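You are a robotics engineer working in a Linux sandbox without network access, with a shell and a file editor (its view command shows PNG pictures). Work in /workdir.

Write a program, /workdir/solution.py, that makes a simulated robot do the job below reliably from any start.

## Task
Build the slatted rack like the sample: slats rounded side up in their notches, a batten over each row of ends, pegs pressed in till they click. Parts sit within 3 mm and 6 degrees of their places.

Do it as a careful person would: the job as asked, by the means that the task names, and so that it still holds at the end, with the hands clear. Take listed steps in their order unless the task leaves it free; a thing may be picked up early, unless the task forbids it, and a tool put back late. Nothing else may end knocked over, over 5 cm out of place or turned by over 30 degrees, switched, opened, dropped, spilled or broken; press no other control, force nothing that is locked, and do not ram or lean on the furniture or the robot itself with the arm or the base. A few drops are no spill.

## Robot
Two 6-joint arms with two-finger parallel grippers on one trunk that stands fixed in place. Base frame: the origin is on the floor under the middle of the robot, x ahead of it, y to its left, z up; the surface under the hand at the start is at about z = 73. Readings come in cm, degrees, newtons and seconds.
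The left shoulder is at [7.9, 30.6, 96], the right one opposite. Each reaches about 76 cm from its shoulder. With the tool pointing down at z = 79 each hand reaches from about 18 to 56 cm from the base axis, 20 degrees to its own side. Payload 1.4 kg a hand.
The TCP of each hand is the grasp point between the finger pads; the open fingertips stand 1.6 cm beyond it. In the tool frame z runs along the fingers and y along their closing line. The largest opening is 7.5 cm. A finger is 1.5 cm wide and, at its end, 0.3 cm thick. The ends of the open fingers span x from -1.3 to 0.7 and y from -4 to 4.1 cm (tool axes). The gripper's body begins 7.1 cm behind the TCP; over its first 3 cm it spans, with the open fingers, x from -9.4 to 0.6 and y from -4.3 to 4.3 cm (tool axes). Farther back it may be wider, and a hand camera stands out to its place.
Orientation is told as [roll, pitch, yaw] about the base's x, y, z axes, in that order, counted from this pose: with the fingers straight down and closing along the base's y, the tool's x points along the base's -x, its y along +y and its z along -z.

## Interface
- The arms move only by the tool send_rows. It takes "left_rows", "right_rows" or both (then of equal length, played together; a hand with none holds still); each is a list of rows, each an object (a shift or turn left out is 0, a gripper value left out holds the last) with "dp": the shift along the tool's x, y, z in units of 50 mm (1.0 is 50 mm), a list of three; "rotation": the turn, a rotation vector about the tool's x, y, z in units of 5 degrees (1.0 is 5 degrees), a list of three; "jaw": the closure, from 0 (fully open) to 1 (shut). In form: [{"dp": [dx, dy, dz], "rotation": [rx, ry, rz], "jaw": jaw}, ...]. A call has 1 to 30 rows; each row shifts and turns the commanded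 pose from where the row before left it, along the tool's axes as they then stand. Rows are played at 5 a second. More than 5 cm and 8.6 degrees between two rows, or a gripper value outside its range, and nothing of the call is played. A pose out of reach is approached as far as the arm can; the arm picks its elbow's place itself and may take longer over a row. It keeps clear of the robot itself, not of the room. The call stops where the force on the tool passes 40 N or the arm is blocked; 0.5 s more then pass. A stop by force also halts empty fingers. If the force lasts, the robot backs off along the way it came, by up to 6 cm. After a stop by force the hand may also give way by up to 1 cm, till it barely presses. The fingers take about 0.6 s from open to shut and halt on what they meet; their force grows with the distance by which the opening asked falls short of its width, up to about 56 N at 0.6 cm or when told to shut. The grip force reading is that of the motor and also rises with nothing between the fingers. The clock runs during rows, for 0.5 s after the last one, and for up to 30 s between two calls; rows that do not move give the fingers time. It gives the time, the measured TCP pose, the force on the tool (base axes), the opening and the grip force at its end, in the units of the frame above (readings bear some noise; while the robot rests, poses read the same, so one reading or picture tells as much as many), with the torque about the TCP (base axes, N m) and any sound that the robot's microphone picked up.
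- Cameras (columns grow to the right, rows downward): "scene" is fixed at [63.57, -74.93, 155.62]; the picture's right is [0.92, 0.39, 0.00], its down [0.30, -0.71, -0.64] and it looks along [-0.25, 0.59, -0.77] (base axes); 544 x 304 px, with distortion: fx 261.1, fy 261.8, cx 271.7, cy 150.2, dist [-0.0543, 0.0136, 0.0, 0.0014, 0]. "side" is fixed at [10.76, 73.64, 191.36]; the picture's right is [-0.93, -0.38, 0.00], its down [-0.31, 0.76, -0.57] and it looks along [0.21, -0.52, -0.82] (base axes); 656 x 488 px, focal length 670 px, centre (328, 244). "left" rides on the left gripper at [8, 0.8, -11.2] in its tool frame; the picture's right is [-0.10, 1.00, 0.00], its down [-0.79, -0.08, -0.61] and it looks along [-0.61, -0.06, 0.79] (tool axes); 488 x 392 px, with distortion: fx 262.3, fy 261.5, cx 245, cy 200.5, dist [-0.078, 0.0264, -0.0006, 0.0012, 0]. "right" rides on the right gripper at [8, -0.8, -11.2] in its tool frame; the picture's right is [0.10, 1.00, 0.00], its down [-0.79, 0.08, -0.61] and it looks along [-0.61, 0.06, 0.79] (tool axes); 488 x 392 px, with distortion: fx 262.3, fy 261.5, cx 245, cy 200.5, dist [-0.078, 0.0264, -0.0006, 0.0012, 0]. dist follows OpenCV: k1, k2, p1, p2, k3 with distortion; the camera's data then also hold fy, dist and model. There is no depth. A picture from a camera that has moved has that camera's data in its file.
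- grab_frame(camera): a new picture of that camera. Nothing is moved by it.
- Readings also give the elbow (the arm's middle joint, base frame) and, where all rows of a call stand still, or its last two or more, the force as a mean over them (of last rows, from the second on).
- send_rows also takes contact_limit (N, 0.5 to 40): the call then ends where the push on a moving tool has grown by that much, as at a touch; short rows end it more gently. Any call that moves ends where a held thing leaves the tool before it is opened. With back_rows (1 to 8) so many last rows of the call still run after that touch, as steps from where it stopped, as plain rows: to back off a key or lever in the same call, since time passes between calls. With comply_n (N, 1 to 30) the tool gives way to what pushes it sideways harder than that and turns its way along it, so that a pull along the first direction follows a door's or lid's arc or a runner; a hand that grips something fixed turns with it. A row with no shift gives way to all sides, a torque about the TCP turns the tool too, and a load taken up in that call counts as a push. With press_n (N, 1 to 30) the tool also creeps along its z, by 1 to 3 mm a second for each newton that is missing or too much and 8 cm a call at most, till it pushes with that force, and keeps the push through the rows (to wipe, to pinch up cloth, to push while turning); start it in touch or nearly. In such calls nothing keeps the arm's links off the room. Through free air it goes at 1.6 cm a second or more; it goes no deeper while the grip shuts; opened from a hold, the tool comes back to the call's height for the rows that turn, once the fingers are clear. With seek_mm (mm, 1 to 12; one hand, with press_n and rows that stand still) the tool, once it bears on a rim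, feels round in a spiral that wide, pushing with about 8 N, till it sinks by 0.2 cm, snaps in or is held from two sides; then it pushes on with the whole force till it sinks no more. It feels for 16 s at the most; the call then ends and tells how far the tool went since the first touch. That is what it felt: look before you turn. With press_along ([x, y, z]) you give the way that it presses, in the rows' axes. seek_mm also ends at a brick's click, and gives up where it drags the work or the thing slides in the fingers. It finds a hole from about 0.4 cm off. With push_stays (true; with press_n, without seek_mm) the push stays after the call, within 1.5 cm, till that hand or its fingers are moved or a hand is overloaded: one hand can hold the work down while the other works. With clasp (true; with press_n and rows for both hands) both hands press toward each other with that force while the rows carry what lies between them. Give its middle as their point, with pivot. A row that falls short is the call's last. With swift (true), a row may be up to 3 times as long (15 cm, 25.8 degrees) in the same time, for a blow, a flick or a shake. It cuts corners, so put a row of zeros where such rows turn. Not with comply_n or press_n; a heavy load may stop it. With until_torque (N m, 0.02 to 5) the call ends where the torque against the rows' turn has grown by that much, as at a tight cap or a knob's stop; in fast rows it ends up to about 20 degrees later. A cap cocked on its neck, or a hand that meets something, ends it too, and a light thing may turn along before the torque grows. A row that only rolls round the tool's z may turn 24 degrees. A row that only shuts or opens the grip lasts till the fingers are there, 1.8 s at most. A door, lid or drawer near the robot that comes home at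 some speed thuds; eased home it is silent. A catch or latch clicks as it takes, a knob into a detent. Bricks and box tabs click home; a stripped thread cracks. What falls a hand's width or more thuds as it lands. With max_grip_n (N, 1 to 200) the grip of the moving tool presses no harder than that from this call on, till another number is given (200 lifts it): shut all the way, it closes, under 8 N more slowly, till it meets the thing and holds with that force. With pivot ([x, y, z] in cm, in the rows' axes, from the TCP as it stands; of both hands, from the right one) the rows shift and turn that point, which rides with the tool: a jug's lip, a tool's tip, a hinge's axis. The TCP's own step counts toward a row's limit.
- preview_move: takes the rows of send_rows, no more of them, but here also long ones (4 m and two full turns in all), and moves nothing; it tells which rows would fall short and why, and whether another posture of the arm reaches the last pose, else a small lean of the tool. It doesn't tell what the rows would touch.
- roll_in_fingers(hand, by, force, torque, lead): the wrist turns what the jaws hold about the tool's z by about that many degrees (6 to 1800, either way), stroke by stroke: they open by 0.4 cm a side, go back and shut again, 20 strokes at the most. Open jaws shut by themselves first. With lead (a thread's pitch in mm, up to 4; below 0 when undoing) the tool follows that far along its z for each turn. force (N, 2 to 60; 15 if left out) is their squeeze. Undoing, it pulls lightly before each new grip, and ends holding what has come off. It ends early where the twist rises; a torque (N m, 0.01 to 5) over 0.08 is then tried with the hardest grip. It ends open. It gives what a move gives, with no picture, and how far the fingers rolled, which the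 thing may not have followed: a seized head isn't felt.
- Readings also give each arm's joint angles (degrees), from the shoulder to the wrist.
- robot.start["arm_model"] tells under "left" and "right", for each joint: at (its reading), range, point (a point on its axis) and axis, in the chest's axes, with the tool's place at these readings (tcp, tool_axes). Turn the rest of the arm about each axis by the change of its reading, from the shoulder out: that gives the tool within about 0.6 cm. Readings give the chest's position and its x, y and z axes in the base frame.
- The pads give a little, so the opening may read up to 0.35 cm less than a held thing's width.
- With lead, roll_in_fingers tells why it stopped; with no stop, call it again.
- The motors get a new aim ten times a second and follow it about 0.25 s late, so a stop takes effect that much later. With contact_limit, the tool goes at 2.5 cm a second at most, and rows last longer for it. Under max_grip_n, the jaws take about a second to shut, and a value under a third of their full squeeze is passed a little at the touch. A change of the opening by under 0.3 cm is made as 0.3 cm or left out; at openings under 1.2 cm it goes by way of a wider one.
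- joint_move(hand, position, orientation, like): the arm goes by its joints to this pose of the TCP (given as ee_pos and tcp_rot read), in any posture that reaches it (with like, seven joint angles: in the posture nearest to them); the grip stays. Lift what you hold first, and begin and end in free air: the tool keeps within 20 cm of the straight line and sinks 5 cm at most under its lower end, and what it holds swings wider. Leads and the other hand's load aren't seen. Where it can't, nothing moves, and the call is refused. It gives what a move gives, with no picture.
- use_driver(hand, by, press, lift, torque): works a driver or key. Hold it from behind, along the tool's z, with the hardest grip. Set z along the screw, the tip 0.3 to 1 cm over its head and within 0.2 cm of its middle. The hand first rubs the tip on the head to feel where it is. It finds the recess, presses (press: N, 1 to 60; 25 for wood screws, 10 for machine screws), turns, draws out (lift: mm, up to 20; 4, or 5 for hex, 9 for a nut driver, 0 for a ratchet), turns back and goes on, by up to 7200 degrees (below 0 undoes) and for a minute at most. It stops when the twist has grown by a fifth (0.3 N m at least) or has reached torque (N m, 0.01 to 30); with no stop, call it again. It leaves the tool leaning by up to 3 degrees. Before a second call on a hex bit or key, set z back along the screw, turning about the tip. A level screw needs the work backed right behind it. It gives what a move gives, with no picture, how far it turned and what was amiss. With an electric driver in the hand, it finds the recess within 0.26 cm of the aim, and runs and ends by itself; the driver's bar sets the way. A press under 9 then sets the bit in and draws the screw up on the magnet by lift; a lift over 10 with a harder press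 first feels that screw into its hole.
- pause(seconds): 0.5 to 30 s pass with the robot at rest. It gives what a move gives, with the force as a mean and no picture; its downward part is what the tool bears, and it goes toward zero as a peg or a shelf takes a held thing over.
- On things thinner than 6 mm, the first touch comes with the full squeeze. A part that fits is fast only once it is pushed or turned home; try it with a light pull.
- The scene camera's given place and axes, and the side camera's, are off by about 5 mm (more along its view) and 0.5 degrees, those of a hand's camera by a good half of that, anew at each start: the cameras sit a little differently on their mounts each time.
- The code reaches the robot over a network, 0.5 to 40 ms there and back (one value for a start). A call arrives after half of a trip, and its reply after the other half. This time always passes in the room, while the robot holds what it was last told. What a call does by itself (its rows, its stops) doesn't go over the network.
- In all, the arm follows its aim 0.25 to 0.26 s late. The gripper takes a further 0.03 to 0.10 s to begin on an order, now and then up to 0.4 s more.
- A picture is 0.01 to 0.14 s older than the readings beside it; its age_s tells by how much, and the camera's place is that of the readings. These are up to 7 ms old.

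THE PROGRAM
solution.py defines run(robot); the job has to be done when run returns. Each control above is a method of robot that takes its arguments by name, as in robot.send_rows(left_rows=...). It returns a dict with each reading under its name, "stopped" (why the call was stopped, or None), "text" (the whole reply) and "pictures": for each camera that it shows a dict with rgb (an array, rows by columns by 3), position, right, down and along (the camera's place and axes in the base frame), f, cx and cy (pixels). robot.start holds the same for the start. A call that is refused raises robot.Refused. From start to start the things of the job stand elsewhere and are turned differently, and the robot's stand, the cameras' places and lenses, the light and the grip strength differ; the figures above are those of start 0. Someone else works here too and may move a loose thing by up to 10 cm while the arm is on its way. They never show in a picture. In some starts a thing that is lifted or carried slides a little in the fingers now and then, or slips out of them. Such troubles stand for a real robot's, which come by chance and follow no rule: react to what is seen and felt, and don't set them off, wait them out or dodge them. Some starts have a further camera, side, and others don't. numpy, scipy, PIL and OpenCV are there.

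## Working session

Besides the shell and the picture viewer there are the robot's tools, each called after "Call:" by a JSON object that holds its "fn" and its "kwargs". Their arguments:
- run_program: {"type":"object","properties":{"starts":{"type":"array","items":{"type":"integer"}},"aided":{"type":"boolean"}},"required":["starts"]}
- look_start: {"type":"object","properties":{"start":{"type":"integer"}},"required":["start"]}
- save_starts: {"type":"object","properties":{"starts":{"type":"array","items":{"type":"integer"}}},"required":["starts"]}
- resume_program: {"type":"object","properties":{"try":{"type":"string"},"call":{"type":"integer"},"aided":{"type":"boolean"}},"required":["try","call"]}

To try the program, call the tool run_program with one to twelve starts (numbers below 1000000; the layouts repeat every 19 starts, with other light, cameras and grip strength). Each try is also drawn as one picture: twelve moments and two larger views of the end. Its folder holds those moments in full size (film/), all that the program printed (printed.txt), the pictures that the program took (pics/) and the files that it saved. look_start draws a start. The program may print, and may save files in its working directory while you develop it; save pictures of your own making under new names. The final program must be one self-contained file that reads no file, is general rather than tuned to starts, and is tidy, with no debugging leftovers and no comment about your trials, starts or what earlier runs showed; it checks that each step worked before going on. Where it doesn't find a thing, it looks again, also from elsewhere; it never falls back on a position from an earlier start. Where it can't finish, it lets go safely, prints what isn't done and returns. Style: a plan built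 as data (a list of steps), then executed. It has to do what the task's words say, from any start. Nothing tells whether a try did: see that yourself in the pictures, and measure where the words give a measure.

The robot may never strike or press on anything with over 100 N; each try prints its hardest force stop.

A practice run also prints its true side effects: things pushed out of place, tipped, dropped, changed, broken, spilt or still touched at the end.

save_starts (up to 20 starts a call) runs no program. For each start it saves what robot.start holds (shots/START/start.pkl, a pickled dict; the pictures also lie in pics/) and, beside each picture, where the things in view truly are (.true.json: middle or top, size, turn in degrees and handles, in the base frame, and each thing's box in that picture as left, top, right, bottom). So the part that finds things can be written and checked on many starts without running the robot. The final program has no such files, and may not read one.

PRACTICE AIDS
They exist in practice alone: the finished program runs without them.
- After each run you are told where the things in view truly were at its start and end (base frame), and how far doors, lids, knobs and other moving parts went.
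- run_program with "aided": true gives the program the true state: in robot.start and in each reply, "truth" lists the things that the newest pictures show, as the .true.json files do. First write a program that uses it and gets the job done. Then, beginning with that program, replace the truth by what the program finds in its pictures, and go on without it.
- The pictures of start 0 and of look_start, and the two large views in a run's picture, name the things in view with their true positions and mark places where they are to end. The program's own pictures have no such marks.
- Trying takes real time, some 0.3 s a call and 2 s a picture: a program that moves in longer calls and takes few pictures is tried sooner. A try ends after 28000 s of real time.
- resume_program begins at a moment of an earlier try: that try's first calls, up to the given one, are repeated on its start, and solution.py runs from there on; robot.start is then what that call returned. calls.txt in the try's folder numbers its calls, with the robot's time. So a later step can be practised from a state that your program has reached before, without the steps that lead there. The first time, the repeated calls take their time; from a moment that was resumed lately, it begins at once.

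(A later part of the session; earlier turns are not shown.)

```bash
cd /workdir && wc -l src/*.py && cat src/a_base.py src/b_shapes.py src/c_vision.py
```

```text
   74 src/a_base.py
  140 src/b_shapes.py
  271 src/c_vision.py
  266 src/d_arm.py
  340 src/e_bench.py
  515 src/f_steps.py
   75 src/g_plan.py
   60 src/x_dev.py
 1741 total
"""Builds the slatted rack: nine slats, two battens, four pegs.

Lengths are in cm. A pose is a 4 x 4 matrix. The hand cameras find every part by fitting
its drawing to the edges in a picture, and steer it to its place relative to the frame.
"""
import itertools
import re

import cv2
import numpy as np
from scipy.optimize import least_squares
from scipy.spatial import ConvexHull
from scipy.spatial.transform import Rotation

norm = np.linalg.norm


class Setback(Exception):
    """A step did not work out; it may be tried again."""


# ---------------------------------------------------------------- poses

def pose(rotation=np.eye(3), position=(0, 0, 0)):
    matrix = np.eye(4)
    matrix[:3, :3], matrix[:3, 3] = rotation, position
    return matrix


def shift(x=0.0, y=0.0, z=0.0):
    return pose(position=(x, y, z))


def twist(vector):
    """The pose for a shift (first three numbers) and a rotation vector (last three)."""
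    return pose(cv2.Rodrigues(np.array(vector[3:], float))[0], vector[:3])


def turn(axis, degrees):
    return twist(np.radians(degrees) * np.eye(6)[3 + "xyz".index(axis)])


def untwist(matrix):
    return np.r_[matrix[:3, 3], Rotation.from_matrix(matrix[:3, :3]).as_rotvec()]


def inverse(matrix):
    return pose(matrix[:3, :3].T, -matrix[:3, :3].T @ matrix[:3, 3])


def apply(matrix, points):
    return np.asarray(points, float) @ matrix[:3, :3].T + matrix[:3, 3]


def squared_up(rotation):
    left, _, right = np.linalg.svd(rotation)
    return left @ right


def heading(matrix):
    return np.degrees(np.arctan2(matrix[1, 0], matrix[0, 0]))


def blend(start, end, share):
    return start @ twist(untwist(inverse(start) @ end) * share)


FINGERS_DOWN = pose(np.diag([-1.0, 1.0, -1.0]))


def hand_pose(position, yaw=0.0, lean=0.0, roll=0.0):
    """A tool pose; with a positive lean the fingers point ahead and the camera sinks."""
    return shift(*position) @ turn("z", yaw) @ turn("y", -lean) @ turn("x", roll) @ FINGERS_DOWN


# ---------------------------------------------------------------- drawings of the parts

class Shape:
    """Convex solids of one colour, with points along their edges and holes (x, y, z, radius)."""

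    def __init__(self, solids, colour, holes=(), gap=0.5):
        self.colour, self.holes = np.log(colour), holes
        self.solids, self.corners = solids, np.vstack(solids)
        faces, points, tangents = [], [], []
        for corners in map(np.array, solids):
            hull = ConvexHull(corners)
            faces.append(np.unique(hull.equations.round(6), axis=0))
            for i, triangle in enumerate(hull.simplices):
                for k, j in enumerate(hull.neighbors[i]):
                    if i < j and norm(hull.equations[i] - hull.equations[j]) > 1e-4:
                        a, b = corners[np.delete(triangle, k)]
                        count = int(norm(b - a) / gap + 0.7)
                        points += [a + (b - a) * (n + 0.5) / count for n in range(count)]
                        tangents += [(b - a) / norm(b - a)] * count
        for (x, y, z, radius), angle in itertools.product(holes, np.arange(16) * np.pi / 8):
            points.append((x + radius * np.cos(angle), y + radius * np.sin(angle), z))
            tangents.append((-np.sin(angle), np.cos(angle), 0))
        self.points, self.tangents = np.array(points), np.array(tangents)
        self.faces = faces
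        self.bounds = np.array([(np.min(solid, 0), np.max(solid, 0)) for solid in solids])

    def cast(self, origin, rays):
        """How far each ray goes to the shape, the normal there, and whether it is in a hole."""
        depth, normal = np.full(len(rays), np.inf), np.zeros((len(rays), 3))
        slabs = (self.bounds - origin).astype(np.float32)[..., None] / rays.T.astype(np.float32)
        near, far = slabs.min(1).max(1), slabs.max(1).min(1)
        for faces, passing in zip(self.faces, (near <= far) & (far > 0)):
            i = np.flatnonzero(passing)
            if len(i):
                slope = rays[i] @ faces[:, :3].T
                reach = -(faces[:, :3] @ origin + faces[:, 3]) / slope
                entries = np.where(slope < 0, reach, -np.inf)
                entry, leave = entries.max(1), np.where(slope > 0, reach, np.inf).min(1)
                hit = (0 < entry) & (entry < leave) & (entry < depth[i])
                depth[i[hit]], normal[i[hit]] = entry[hit], faces[entries[hit].argmax(1), :3]
        spot = origin + np.minimum(depth, 1e3)[:, None] * rays
        hollow = np.zeros(len(rays), bool)
        for x, y, z, radius in self.holes:
            hollow |= (norm(spot[:, :2] - (x, y), axis=1) < radius) & (abs(spot[:, 2] - z) < 0.01)
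        return depth, normal, hollow


def box(xs, ys, zs):
    return np.array(list(itertools.product(xs, ys, zs)), float)


def turned(*profile):
    """A solid turned about x from (x, radius) pairs."""
    angles = np.arange(20) * np.pi / 10
    return np.array([(x, r * np.cos(a), r * np.sin(a)) for x, r in profile for a in angles])


TABLE_COLOUR, HOLE_COLOUR = np.log((140, 135, 120)), np.log((35, 24, 16))
FRAME_HALF, FRAME_TOP, NOTCH_FLOOR, NOTCH_PITCH = (10.0, 17.6), 3.0, 1.75, 3.359
HOLE_X, HOLE_Y = 8.6, 16.32
SLAT_HALF, SLAT_TOP, BATTEN_HALF, BATTEN_TOP = 9.3, 1.2, 17.6, 1.1
PEG_HEAD, PEG_TIP, PEG_RADIUS, PEG_RESTS = 0.7, 3.5, 0.9, (0, 12.5)
WIDTH = {"green slat": 2.0, "pale slat": 1.3, "batten": 2.4, "peg": 2 * PEG_RADIUS}
PATTERN = (["green slat"] + ["pale slat"] * 3) * 2 + ["green slat"]
NOTCH_Y = (np.arange(len(PATTERN)) - len(PATTERN) // 2) * NOTCH_PITCH


def frame_shape():
    (half_x, half_y), rail, wall, bar = FRAME_HALF, 7.2, 9.425, 15.05
    halves = np.array([WIDTH[kind] / 2 + 0.07 for kind in PATTERN])
    solids = []
    for s in (-1, 1):
        solids.append(box((-half_x, half_x), (s * bar, s * half_y), (0, FRAME_TOP)))
        solids.append(box((s * rail, s * half_x), (-bar, bar), (0, NOTCH_FLOOR)))
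        solids.append(box((s * wall, s * half_x), (-bar, bar), (NOTCH_FLOOR, FRAME_TOP)))
        for tooth in zip(np.r_[-bar, NOTCH_Y + halves], np.r_[NOTCH_Y - halves, bar]):
            crown = tooth + np.array([0.12, -0.12]) * (np.abs(tooth) < bar)
            solids.append(np.vstack([box((s * rail, s * wall), tooth, (NOTCH_FLOOR, FRAME_TOP - 0.18)),
                                     box((s * rail, s * wall), crown, [FRAME_TOP])]))
    holes = [(x, y, FRAME_TOP, 0.45) for x in (-HOLE_X, HOLE_X) for y in (-HOLE_Y, HOLE_Y)]
    return Shape(solids, (150, 105, 68), holes, gap=0.7)


def slat_shape(width, colour, side=0.85):
    across = np.linspace(-1, 1, 7)
    outline = [(-1, 0), (1, 0)] + list(zip(across, SLAT_TOP - (SLAT_TOP - side) * across ** 2))
    corners = [(x, y * width / 2, z) for x in (-SLAT_HALF, SLAT_HALF) for y, z in outline]
    return Shape([corners], colour, gap=0.3)


def batten_shape(hole=0.48):
    half = WIDTH["batten"] / 2
    solid = box((-BATTEN_HALF, BATTEN_HALF), (-half, half), (0, BATTEN_TOP))
    return Shape([solid], (130, 88, 65), [(x, 0, BATTEN_TOP, hole) for x in (-HOLE_Y, HOLE_Y)], 0.4)


def peg_shape(top=0.7, chamfer=0.3, under=PEG_HEAD, shank=0.39, taper=0.5, tip=0.22):
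    head = turned((-PEG_HEAD, top), (chamfer - PEG_HEAD, PEG_RADIUS), (under, PEG_RADIUS))
    stem = turned((under, shank), (PEG_TIP - taper, shank), (PEG_TIP, tip))
    return Shape([head, stem], (190, 150, 95), gap=0.15)


SHAPES = {"frame": frame_shape(), "batten": batten_shape(), "peg": peg_shape(),
          "green slat": slat_shape(WIDTH["green slat"], (120, 150, 55)),
          "pale slat": slat_shape(WIDTH["pale slat"], (215, 195, 130))}


def finger_solids(opening, sections):
    """Both fingers, from their cross sections (z, far x, near x, inner y, outer y)."""
    rings = [box(xs, ys, [z]) for z, xs, ys in ((s[0], s[1:3], s[3:]) for s in sections)]
    pieces = [np.vstack(pair) + (0, opening / 2, 0) for pair in zip(rings, rings[1:])]
    return pieces + [piece * (1, -1, 1) for piece in pieces]


def fingertips_shape():
    shape = Shape(finger_solids(FULL_OPENING, FINGER[:3]), (45, 45, 43), gap=0.2)
    low = shape.points[:, 2] > -2.2
    shape.points, shape.tangents = shape.points[low], shape.tangents[low]
    return shape


FULL_OPENING = 7.5
FINGER = [(1.6, -0.62, 0.6, 0, 0.27), (-1.14, -2.67, 0.67, 0, 0.69), (-3.5, -4.56, 0.62, 0.13, 1.7),
          (-4.8, -5.6, 0.6, 0.2, 2.35), (-6.4, -7, 0.6, 0.3, 2.5)]
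PALM = box((-9.4, 0.6), (-4.4, 4.4), (-10.1, -6.4))
SHAPES["fingertips"] = fingertips_shape()


class Thing:
    """A part of some kind at some pose; score tells how well its edges were found."""

    def __init__(self, kind, where, score=0.0, certainty=None):
        self.kind, self.pose, self.score, self.certainty = kind, where, score, certainty
        self.shape = SHAPES[kind]

    @property
    def centre(self):
        return self.pose[:3, 3]


# ---------------------------------------------------------------- seeing

GAMMA, LUMA, DRAWING_ERROR = 2.2, np.float32([0.3, 0.59, 0.11]), 0.07
OPPONENT = np.array([[0.33, 0.45, 0.22], [1.3, -1.3, 0], [0.65, 0.65, -1.3]])
TABLE_HUE = OPPONENT[1:] @ TABLE_COLOUR


def camera_pose(picture):
    axes = np.c_[picture["right"], picture["down"], picture["along"]]
    return pose(squared_up(axes), picture["position"])


class View:
    """A picture with its lens and the pose that it was taken from."""

    def __init__(self, picture, where):
        self.pose = where
        rgb = picture["rgb"].astype(np.float32) + 4
        self.layers = cv2.GaussianBlur(np.dstack([rgb, (rgb @ LUMA) ** GAMMA]), (0, 0), 0.6)
        self.image = self.layers[..., :3]
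        self.focal = np.array([picture["f"], picture.get("fy", picture["f"])])
        self.middle = np.array([picture["cx"], picture["cy"]])
        self.lens = np.array(picture.get("dist", np.zeros(5)), float)
        self.hidden = self.cover([])
        hue, light = np.log(self.image[::4, ::4]) @ OPPONENT[1:].T, self.image[::4, ::4, 1]
        grey = (norm(hue - TABLE_HUE, axis=2) < 0.35) & (70 < light) & (light < 240)
        self.cast = np.median(hue[grey], axis=0) - TABLE_HUE if grey.any() else 0

    def hues(self, colours):
        """The hues of colours in this picture, without its colour cast."""
        return np.log(colours) @ OPPONENT[1:].T - self.cast

    def cover(self, solids):
        """A mask of the picture's rim and of what these solids (in camera axes) cover."""
        mask = np.ones(self.image.shape[:2], np.uint8)
        mask[1:-1, 1:-1] = 0
        for corners in solids:
            if corners[:, 2].max() > 3:
                cv2.fillConvexPoly(mask, cv2.convexHull(self.pixels(corners).astype(np.int32)), 1)
        return cv2.dilate(mask, np.ones((5, 5), np.uint8))

    def pixels(self, points):
        x, y = (points[:, :2] / np.maximum(points[:, 2:], 0.5)).T
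        k1, k2, p1, p2, k3 = self.lens
        r2 = x * x + y * y
        gain = 1 + np.polyval([k3, k2, k1, 0], np.minimum(r2, 3))
        return self.middle + self.focal * np.c_[x * gain + 2 * p1 * x * y + p2 * (r2 + 2 * x * x),
                                                y * gain + 2 * p2 * x * y + p1 * (r2 + 2 * y * y)]

    def rays(self, pixels):
        """World directions through these pixels, one unit deep along the camera's axis."""
        flat = cv2.undistortPoints(((pixels - self.middle) / self.focal)[:, None], np.eye(3),
                                   self.lens)[:, 0]
        return np.c_[flat, np.ones(len(flat))] @ self.pose[:3, :3].T + 1e-9

    def shows(self, points):
        """Which of these points (in camera axes) are in the clear part of the picture."""
        column, row = np.clip(self.pixels(points), 0, np.array(self.hidden.shape[::-1]) - 1).T
        ahead = (points[:, 2] > 3) & (norm(points[:, :2], axis=1) < 1.5 * points[:, 2])
        return ahead & (self.hidden[row.astype(int), column.astype(int)] == 0)

    def sample(self, pixels):
        return cv2.remap(self.layers, pixels.astype(np.float32), None, cv2.INTER_LINEAR,
                         borderMode=cv2.BORDER_REPLICATE)


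def paint(things, origin, rays):
    """The depth and the (logarithmic) colour expected along each ray."""
    depth, colour = np.full(len(rays), np.inf), np.tile(TABLE_COLOUR, (len(rays), 1))
    for thing in things:
        rotation = thing.pose[:3, :3]
        reach, normal, hollow = thing.shape.cast((origin - thing.centre) @ rotation, rays @ rotation)
        shade = np.log(0.55 + 0.6 * (normal @ rotation[2]).clip(0, 0.75))
        own = np.where(hollow[:, None], HOLE_COLOUR, thing.shape.colour + shade[:, None])
        colour[reach < depth] = own[reach < depth]
        depth = np.minimum(depth, reach)
    return depth, colour


def image_edges(view, thing, index):
    """Where these edge points of a thing fall in a view, and the direction across each edge."""
    seen_from = inverse(view.pose) @ thing.pose
    points = thing.shape.points[index]
    pixels = view.pixels(apply(seen_from, points))
    along = view.pixels(apply(seen_from, points + 0.02 * thing.shape.tangents[index])) - pixels
    length = norm(along, axis=1) + 1e-9
    return pixels, np.c_[-along[:, 1], along[:, 0]] / length[:, None], length / 0.02


def expected_edges(view, thing, scene):
    """The edge points of a thing that should show in a view, with the colour step at each
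    and the side (-1, 1, or 0 for both) on which the thing's own hue lies."""
    points = apply(inverse(view.pose) @ thing.pose, thing.shape.points)
    index = np.flatnonzero(view.shows(points))
    if not len(index):
        return index, None, None
    pixels, across, scale = image_edges(view, thing, index)
    probes = pixels + np.array([-2.0, -0.05, 0.05, 2.0])[:, None, None] * across
    depth, colour = paint(scene, view.pose[:3, 3], view.rays(probes.reshape(-1, 2)))
    depth, colour = depth.reshape(4, -1), colour.reshape(4, -1, 3)
    step = (colour[3] - colour[0]) @ OPPONENT.T
    tints = norm(np.diff(colour, axis=0) @ OPPONENT[1:].T, axis=2)
    light = np.exp(GAMMA * colour @ LUMA)
    jumps = abs(np.diff(light, axis=0)) / light.max(0)
    alone = (jumps[0] + jumps[2] < np.maximum(jumps[1], 0.3)) & (tints[0] + tints[2] < tints[1] + 0.35)
    new_hue = norm(step[:, 1:], axis=1) > 0.12
    plain = (new_hue & (tints[1] > 0.1)) | ((jumps[1] > 0.45) & (new_hue | (abs(step[:, 0]) > 0.2)))
    plain &= new_hue | (thing.kind != "peg")
    in_front = abs(depth[1:3].min(0) - points[index, 2]) < 0.25
    keep = plain & alone & in_front & (scale > 2)
    own = norm((colour - thing.shape.colour) @ OPPONENT[1:].T, axis=2) < 0.01
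    step *= np.where(new_hue[:, None], (0.3, 1, 1), (1, 0, 0))
    return index[keep], step[keep], (new_hue * (1.0 * own[3] - own[0]))[keep]


def summit(curves, weights):
    """The place (in samples, with its fraction) and height of each curve's best local peak."""
    before, here, after = curves[:, :-2], curves[:, 1:-1], curves[:, 2:]
    heights = here * (here >= before) * (here >= after)
    rows, best = np.arange(len(curves)), (heights * weights[..., 1:-1]).argmax(1)
    fraction = (before - after) / np.minimum(before - 2 * here + after, -1e-9) / 2
    return best + 1 + fraction[rows, best].clip(-1, 1), (heights * (weights[..., 1:-1] > 0))[rows, best]


def find_edges(view, thing, pixels, across, steps, sides, reach):
    """How far across each expected edge the picture has such a step; nan where it has none.

    Colour picks the edge; brightness, which is sharper, places it wherever it changes too.
    """
    offsets = np.arange(-reach - 2, reach + 2.01, 0.5)
    line = pixels[:, None] + offsets[:, None] * across[:, None]
    along = np.c_[across[:, 1], -across[:, 0]][:, None]
    profile = sum(view.sample(line + k * along) for k in (-1, 0, 1)) / 3
    slope, offsets = profile[:, 2:] - profile[:, :-2], offsets[1:-1]
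    level = cv2.blur(profile[:, 1:-1], (9, 1), borderType=cv2.BORDER_REPLICATE)
    sought = steps / norm(steps, axis=1, keepdims=True) @ OPPONENT
    match = (slope[..., :3] / level[..., :3] * sought[:, None]).sum(2)
    weights = np.exp(-0.6 * (offsets / reach) ** 2)
    if thing.kind == "fingertips":
        match = abs(match)
    else:
        strange = norm(view.hues(profile[..., :3]) - OPPONENT[1:] @ thing.shape.colour, axis=2)
        match = np.maximum(match, 0.6 * (strange[:, :-2] - strange[:, 2:]) * sides[:, None])
        inner = np.where(sides[:, None] > 0, np.roll(strange, -4, 1), np.roll(strange, 4, 1))[:, 1:-1]
        weights = weights * (0.3 + np.exp(-(inner / 0.3) ** 2))
    place, height = summit(match, weights)
    polarity = np.where(steps[:, 1:].any(1)[:, None], np.sign(slope[..., 3]), np.sign(steps[:, :1]))
    contrast = slope[..., 3] * polarity / level[np.arange(len(place)), place.astype(int), 3:]
    apart = abs(np.arange(len(offsets)) - place[:, None])
    sharp_place, sharpness = summit(contrast, np.maximum(1 - (apart / 4.5) ** 2, 0.1 * (apart < 10)))
    sharp = sharpness > np.where(abs(sharp_place - place) < 4.5, 0.1, 1)
    found = offsets[0] + np.where(sharp, sharp_place, place) / 2
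    return np.where(height > 0.02, found, np.nan)


def measure_edges(lead, expected, reach):
    """How far the expected edges are off, and how they move when the leading part does."""
    slopes, offsets = [], []
    for view, part, index, steps, sides in expected:
        pixels, across, _ = image_edges(view, part, index)
        distance = apply(inverse(view.pose) @ part.pose, part.shape.points[index])[:, 2]
        blur = np.maximum(1, DRAWING_ERROR * view.focal[0] / distance)
        offsets.append(find_edges(view, part, pixels, across, steps, sides, reach) / blur)
        points = apply(inverse(lead.pose) @ part.pose, part.shape.points[index])
        moved = [view.pixels(apply(inverse(view.pose) @ lead.pose @ twist(1e-4 * e), points))
                 for e in np.eye(6)]
        slopes.append((((np.array(moved) - pixels) * across).sum(2) / blur).T / 1e-4)
    return np.vstack(slopes), np.concatenate(offsets)


def fit(views, thing, others, doubt, reach, riders=()):
    """Moves a thing, with riders on it, till its edges lie on those found within reach pixels.

    doubt tells how far it may be off along (cm) and about (degrees) its own axes. The score is
    the share of the expected edges that is found, in the direction where that share is least.
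    """
    guess, prior = thing.pose, np.diag((np.array(doubt) * np.repeat([1, np.pi / 180], 3)) ** -2.0)
    parts = [Thing(part.kind, part.pose) for part in (thing, *riders)]
    thing, seats = parts[0], [inverse(guess) @ rider.pose for rider in riders]
    for turn_number, reach in enumerate([r for r in (20, 14, 10, 7, 4) if r <= reach] + [3, 2]):
        if turn_number % 3 == 0 or reach == 2:
            expected = [(view, part, *expected_edges(view, part, [*parts, *others]))
                        for view in views for part in parts]
            expected = [entry for entry in expected if len(entry[2])]
        if sum(len(entry[2]) for entry in expected) < 12:
            return Thing(thing.kind, guess)
        slopes, offsets = measure_edges(thing, expected, reach)
        found, offsets = np.isfinite(offsets), np.nan_to_num(offsets)
        so_far, step = untwist(inverse(guess) @ thing.pose), np.zeros(6)
        for width in np.geomspace(0.5 * reach, max(0.5, 0.12 * reach), 5):
            weighted = slopes.T * (found / (1 + ((offsets - slopes @ step) / width) ** 2))
            step = np.linalg.solve(weighted @ slopes + prior, weighted @ offsets - prior @ so_far)
        thing.pose = thing.pose @ twist(step)
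        for rider, seat in zip(parts[1:], seats):
            rider.pose = thing.pose @ seat
    agreeing = slopes[found & (abs(offsets - slopes @ step) < 0.9)]
    thing.certainty = agreeing.T @ agreeing
    shares = np.linalg.solve(slopes.T @ slopes + prior, thing.certainty + prior)
    thing.score = min(np.linalg.eigvals(shares).real.min(), len(agreeing) / len(slopes))
    return thing


def best_of(things, enough=np.inf):
    """The first thing with a score that is enough, or else the one with the highest."""
    best = None
    for thing in things:
        if best is None or thing.score > best.score:
            best = thing
        if best.score > enough:
            break
    return best


def likeness(view, kind):
    """For each pixel: from 1 for the colour of this kind of part to -1 for another."""
    hue, wanted = view.hues(view.image) - TABLE_HUE, OPPONENT[1:] @ SHAPES[kind].colour - TABLE_HUE
    amount = hue @ wanted / (wanted @ wanted)
    aside = abs(hue @ (wanted[1], -wanted[0])) / (wanted @ wanted) / np.maximum(amount, 0.7)
    like = ((amount - 0.35) / 0.25).clip(0, 1) * ((0.6 - aside) / 0.2).clip(0, 1)
    if kind == "pale slat":
        like[view.image[..., 1] > 235] = 1
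    return 2 * like - 1


def floor_grid(region, cell, height):
    xs, ys = (np.arange(low, high, cell) for low, high in region)
    return np.stack(np.meshgrid(xs, ys, [height], indexing="ij"), -1)[:, :, 0]


def chart(view, values, grid, others):
    """Per-pixel values laid out on a grid of points; 0 where these are hidden or out of view."""
    seen_from = inverse(view.pose)
    taken = [apply(seen_from @ thing.pose, solid) for thing in others for solid in thing.shape.solids]
    values = (values * (view.hidden + view.cover(taken) == 0)).astype(np.float32)
    points = apply(seen_from, grid.reshape(-1, 3))
    pixels = view.pixels(points).astype(np.float32).reshape(*grid.shape[:2], 2)
    return cv2.remap(values, pixels, None, cv2.INTER_LINEAR) * view.shows(points).reshape(grid.shape[:2])


def stencil(kind, yaw, cell):
    """A kind's outline from above, as weights that are positive in it and negative around it."""
    half = int((norm(SHAPES[kind].corners[:, :2], axis=1).max() + 1.2) / cell)
    inside = np.zeros((2 * half + 1, 2 * half + 1), np.uint8)
    for solid in SHAPES[kind].solids:
        outline = (apply(turn("z", yaw), solid)[:, 1::-1] / cell + half) * 16
        cv2.fillConvexPoly(inside, cv2.convexHull(outline.astype(np.int32)), 1, shift=4)
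    distance = cv2.distanceTransform(1 - inside, cv2.DIST_L2, 3) * cell
    around = (distance > 0.2) & (distance < 1.1)
    return ((inside / inside.sum() - around / around.sum()) / 2).astype(np.float32)


def spot(views, kind, others, height, region, most):
    """Likely places of a kind of part within region (xs, ys), as (x, y, yaw, likelihood)."""
    cell, yaws = {"frame": (0.5, range(-45, 46, 3)), "batten": (0.4, range(-90, 90, 2)),
                  "peg": (0.2, range(0, 360, 15))}.get(kind, (0.3, range(-90, 90, 3)))
    grid = floor_grid(region, cell, height)
    votes = np.array([chart(view, likeness(view, kind), grid, others) for view in views])
    weights = [(30 / norm(grid - view.pose[:3, 3], axis=2)) ** 6 for view in views] * (votes != 0)
    votes = ((votes * weights).sum(0) / (weights.sum(0) + 1e-9)).astype(np.float32)
    scores = np.array([cv2.filter2D(votes, -1, stencil(kind, yaw, cell), borderType=0) for yaw in yaws])
    best, places = scores.max(0), []
    while len(places) < most and best.max() > 0.3:
        i, j = np.unravel_index(best.argmax(), best.shape)
        x, y, yaw = *grid[i, j, :2], yaws[scores[:, i, j].argmax()]
        places.append((x, y, yaw, best[i, j]))
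        local = apply(inverse(shift(x, y) @ turn("z", yaw)), grid)
        best[(abs(local) < abs(SHAPES[kind].corners).max(0) + (1.0, 0.6, np.inf)).all(2)] = 0
    return places
```

```bash
cd /workdir && cat src/d_arm.py
```

```text
# ---------------------------------------------------------------- the arms

JOINTS = [0, 1, 3, 4, 5, 6]      # of the seven angles in a reading, those that move


class Chain:
    """The kinematics of one arm, as its motors tell them."""

    def __init__(self, model, chest):
        self.home = np.radians(model["at"])[JOINTS]
        self.limits = np.radians(model["range"])[JOINTS].T
        self.points = apply(chest, np.array(model["point"])[JOINTS])
        axes = np.array(model["axis"])[JOINTS] @ chest[:3, :3].T
        self.axes = axes / norm(axes, axis=1, keepdims=True)
        self.tool = chest @ pose(squared_up(np.array(model["tool_axes"]).T), model["tcp"])
        self.screws = np.zeros((6, 4, 4))
        for screw, point, axis in zip(self.screws, self.points, self.axes):
            screw[:3, :3], screw[:3, 3] = np.cross(np.eye(3), axis), np.cross(point, axis)

    def links(self, q):
        angle = (q - self.home)[:, None, None]
        steps = np.eye(4) + np.sin(angle) * self.screws
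        steps += (1 - np.cos(angle)) * (self.screws @ self.screws)
        return np.array(list(itertools.accumulate(steps, np.matmul)))

    def forward(self, q):
        return self.links(q)[-1] @ self.tool

    def jacobian(self, q):
        """The tool's pose and how it shifts and turns with each joint."""
        links = self.links(q)
        tool = links[-1] @ self.tool
        axes = (links[:, :3, :3] @ self.axes[:, :, None])[..., 0]
        points = (links[:, :3, :3] @ self.points[:, :, None])[..., 0] + links[:, :3, 3]
        return tool, np.vstack([np.cross(axes, tool[:3, 3] - points).T, axes.T])

    def solve(self, target, q):
        """The joint angles for a pose, sought from q, and by how much they miss it."""
        weight = np.array([1, 1, 1, 15, 15, 15])
        for _ in range(30):
            tool, jacobian = self.jacobian(q)
            rotation = cv2.Rodrigues(target[:3, :3] @ tool[:3, :3].T)[0][:, 0]
            error = np.r_[target[:3, 3] - tool[:3, 3], rotation] * weight
            jacobian = jacobian * weight[:, None]
            step = np.linalg.solve(jacobian.T @ jacobian + 0.3 * np.eye(6), jacobian.T @ error)
            last, q = q, np.clip(q + step * min(1, 0.4 / (abs(step).max() + 1e-12)), *self.limits)
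            if abs(q - last).max() < 2e-5:
                break
        return q, norm(error)


class Errors:
    """How the true joints and camera differ from the readings: learnt from pictures."""

    DOUBT = np.r_[np.radians([0.6, 0.6, 0.6, 2, 2, 3]),      # joint offsets
                  0.3, 0.3, 0.3, np.radians([0.4] * 3),      # camera mount
                  np.radians([0.05, 0.08, 0.3, 0.1])]        # give of three joints, play of the first
    USUAL = np.r_[np.zeros(12), np.radians([0.06, 0.06, 0.35, -0.15])]

    def __init__(self, chain, mount):
        self.chain, self.given_mount, self.values = chain, mount, self.USUAL

    def weight_torques(self, q):
        links = self.chain.links(q)
        points = (links[:, :3, :3] @ self.chain.points[:, :, None])[..., 0] + links[:, :3, 3]
        axis = links[1, :3, :3] @ self.chain.axes[1]
        hand = apply(links[-1] @ self.chain.tool, (-3, 0, -8))
        centres = np.array([points[1] + points[2], points[2] + points[3], points[3] + hand]) / 2
        centres, weights = np.vstack([centres, hand]), np.array([14, 10, 8, 9]) / 100
        lever = np.cross((0, 0, -1), axis)
        signs = self.chain.axes[1:4] @ self.chain.axes[1]
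        return signs * [weights[i:] @ (centres[i:] - points[i + 1]) @ lever for i in range(3)]

    def joint_errors(self, q, drive, values):
        errors = values[:6].copy()
        errors[1:4] += values[12:15] * self.weight_torques(q)
        errors[0] += values[15] * drive
        return errors

    def tool(self, q, drive=0.0, values=None):
        values = self.values if values is None else values
        return self.chain.forward(q + self.joint_errors(q, drive, values))

    def mount(self, values=None):
        return self.given_mount @ twist((self.values if values is None else values)[6:12])


FRICTION = np.radians([0.25, 0.75, 0.55, 0.42, 0.42, 0.38])
STIFFNESS = np.array([8000, 8000, 8000, 1000, 1000, 1000])       # N cm per radian
MOST_BEND, WRIST_BEND, MOST_SLANT = 0.16, 0.09, 0.5            # radians, radians, N per N
BRISK, EASY, SLOW = 1.0, 0.5, 0.12


def within(tolerance, one, other, points):
    """Whether the points of a body agree between two poses, to a tolerance for each axis."""
    return norm((apply(one, points) - apply(other, points)) / tolerance, axis=1).max() < 1


class Arm:
    """One arm: its readings (q), its commanded joint angles (aim) and what it holds (load)."""

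    def __init__(self, robot, side):
        start = robot.start
        self.robot, self.side, self.sign = robot, side, 1 if side == "left" else -1
        chest = pose(squared_up(np.array(start["chest axes"]).T), start["chest position"])
        self.chain = Chain(start["arm_model"][side], chest)
        self.q, self.drive, self.clicked = self.chain.home, 0.0, False
        self.read(start)
        picture = robot.grab_frame(camera=side)["pictures"][side]
        mount = inverse(self.chain.forward(self.q)) @ camera_pose(picture)
        self.errors = Errors(self.chain, mount)
        self.aim, self.lead = None, np.array([-FRICTION, FRICTION])
        self.load, self.hold = None, None

    def read(self, reply):
        angles = Rotation.from_euler("xyz", reply[f"{self.side}_tcp_rot"], degrees=True)
        self.note_tool(pose(angles.as_matrix(), reply[f"{self.side}_ee_pos"]) @ FINGERS_DOWN,
                       np.radians(reply[f"{self.side}_joint angles"])[JOINTS])
        self.opening, self.reply = reply[f"{self.side}_opening"], reply
        self.clicked |= bool(re.search("heard:.*(snap|click)", reply["text"]))

    def note_tool(self, tool, angles):
        """Refines the joint angles by the tool's reading, and follows the first joint's play."""
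        last, self.q = self.q, self.chain.solve(tool, angles)[0]
        self.drive = np.clip(self.drive + (self.q[0] - last[0]) / -Errors.USUAL[15], -1, 1)

    @property
    def tool(self):
        return self.errors.tool(self.q, self.drive)

    def joints_for(self, target):
        """The readings at which the tool is truly at a pose, or None if it is out of reach."""
        offset = apply(target, (-4.4, 0, -16.6)) - self.chain.points[0]
        bearing = np.arctan2(offset[1], offset[0])
        ahead = target @ FINGERS_DOWN
        roll = (bearing - np.arctan2(-ahead[0, 1], ahead[1, 1]) + np.pi) % (2 * np.pi) - np.pi
        if norm(offset[:2]) > 62 or abs(roll) > 2.4:
            return None
        q, miss = self.chain.solve(target, np.array([bearing, 0.5, 1.6, 0.8, np.pi / 2, roll]))
        q = q - self.errors.joint_errors(q, 0, self.errors.values)
        return q if miss < 0.02 and self.slack(q) > 0 else None

    def slack(self, q):
        """How many degrees the joints are from their limits and the elbow from being straight."""
        low, high = self.chain.limits
        return np.degrees(min(*(q - low), *(high - q), (q[2] - 0.27) / 2)) - 3

    def send(self, rows, **options):
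        self.read(self.robot.send_rows(**{f"{self.side}_rows": rows}, **options))
        if self.reply["stopped"] or "out of reach" in self.reply["text"]:
            self.aim = None
            raise Setback(f"{self.side} arm stopped: {self.reply['stopped'] or 'out of reach'}")

    def play(self, aims, pace, opening=None, rows_per_call=30):
        """Takes the command through these joint angles, easing into and out of each."""
        rows, limits = [], np.array([4, 0.14]) * pace
        for last, aim in zip([self.aim, *aims], aims):
            for count in itertools.count(1):
                shares = (1 - np.cos(np.linspace(0, np.pi, count + 1))) / 2
                poses = [self.chain.forward(last + (aim - last) * share) for share in shares]
                steps = np.array([untwist(inverse(a) @ b) for a, b in zip(poses, poses[1:])])
                if (norm(steps.reshape(-1, 2, 3), axis=2) < limits).all():
                    break
            rows += [{"dp": list(s[:3] / 5), "rotation": list(np.degrees(s[3:]) / 5)} for s in steps]
        if opening is not None:
            rows[0]["jaw"] = 1 - opening / FULL_OPENING
        self.aim = aims[-1]
        for i in range(0, len(rows), rows_per_call):
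            self.send(rows[i:i + rows_per_call])

    def reach(self, goals, pace, opening=None, touching=False):
        """Leads the joints to these goals in turn, commanding them beyond by what friction holds.

        What they then still lack teaches the lead for next time, unless the hand touches a thing.
        """
        play = self.errors.values[15] * np.eye(6)[0]
        aims, last, drive = [], self.q, self.drive
        for goal in goals:
            way = np.clip((goal - last - play * drive) / 0.001, -1, 1)
            drive += abs(way[0]) * (np.sign(way[0]) - drive)
            lead = self.lead.mean(0) + way * (self.lead[1] - self.lead[0]) / 2
            aims += [last + lead, goal - play * drive + lead]
            last = goal - play * drive
        self.play(aims, pace, opening)
        if abs(last - self.q).max() > (0.2 if touching else 0.08):
            self.aim = None
            raise Setback(f"the {self.side} arm is held back")
        if not touching:
            lack = np.clip(last - self.q, -0.01, 0.01)
            self.lead += lack * (0.45 + 0.15 * np.array([-way, way]))

    def move(self, targets, pace=SLOW, **options):
        """Moves the tool through poses that lie a few centimetres apart at the most."""
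        goals = [self.joints_for(target) for target in targets]
        if any(goal is None for goal in goals):
            raise Setback(f"the {self.side} arm does not reach")
        self.reach(goals, pace, **options)

    def settle(self, target, points, tolerance):
        """Moves on to a pose till these points (in tool axes) read within the tolerance."""
        for _ in range(4):
            if not within(tolerance, self.tool, target, points):
                self.move([target])

    def bend(self, q, point, force):
        """By how much the soft joints must be overdriven to push down with a point of the tool.

        Where the wrist is too weak for that, the push slants a little along the hand.
        """
        tool, jacobian = self.chain.jacobian(q)
        moves = jacobian[:3] + np.cross(jacobian[3:].T, tool[:3, :3] @ point).T
        out = np.array([np.cos(q[0]), np.sin(q[0]), 0]) @ moves / STIFFNESS
        down = -force * moves[2] / STIFFNESS
        slant = (np.clip(down[3], -WRIST_BEND, WRIST_BEND) - down[3]) / out[3]
        return down + out * np.clip(slant, -MOST_SLANT * force, MOST_SLANT * force)

    def strength(self, q, point):
        """The hardest push in a posture that does not count as a blocked arm."""
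        return next(force for force in range(32, 0, -1)
                    if abs(self.bend(q, point, force)[:4]).max() < MOST_BEND)

    def push(self, point, force):
        bend = self.bend(self.q, point, force)
        aim = self.q + self.lead.mean(0) + np.tanh(bend / FRICTION) * FRICTION + bend
        self.play([aim], 0.2, rows_per_call=3)

    def grip(self, opening, **options):
        still = {"dp": [0, 0, 0]}
        self.send([{**still, "jaw": 1 - opening / FULL_OPENING}, still, still], **options)

    def go_by_joints(self, tool):
        """Moves through free air to a pose as it reads, after which the command is known."""
        angles = Rotation.from_matrix((tool @ FINGERS_DOWN)[:3, :3]).as_euler("xyz", degrees=True)
        self.read(self.robot.joint_move(hand=self.side, position=list(tool[:3, 3]),
                                        orientation=list(angles),
                                        like=self.reply[f"{self.side}_joint angles"]))
        self.aim = self.chain.solve(tool, self.q)[0]

    def back_off(self, height):
        """Rises into free air and takes up the command anew, as after a stop."""
        rise = int(height - self.tool[2, 3])
        if rise > 0:
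            self.send([{"dp": list(self.tool[2, :3] / 5)}] * rise)
        self.go_by_joints(self.chain.forward(self.q))

    def look(self):
        picture = self.robot.grab_frame(camera=self.side)["pictures"][self.side]
        self.note_tool(camera_pose(picture) @ inverse(self.errors.given_mount), self.q)
        return Sight(self, picture)


class Sight(View):
    """A hand camera's view, with the readings that it was taken at."""

    def __init__(self, arm, picture):
        super().__init__(picture, None)
        self.arm, self.q, self.drive, self.opening = arm, arm.q, arm.drive, arm.opening
        self.place()

    def place(self):
        self.tool, mount = self.arm.errors.tool(self.q, self.drive), self.arm.errors.mount()
        self.pose = self.tool @ mount
        hand = finger_solids(self.opening, FINGER) + [PALM]
        self.hidden = self.cover([apply(inverse(mount), solid) for solid in hand])
```

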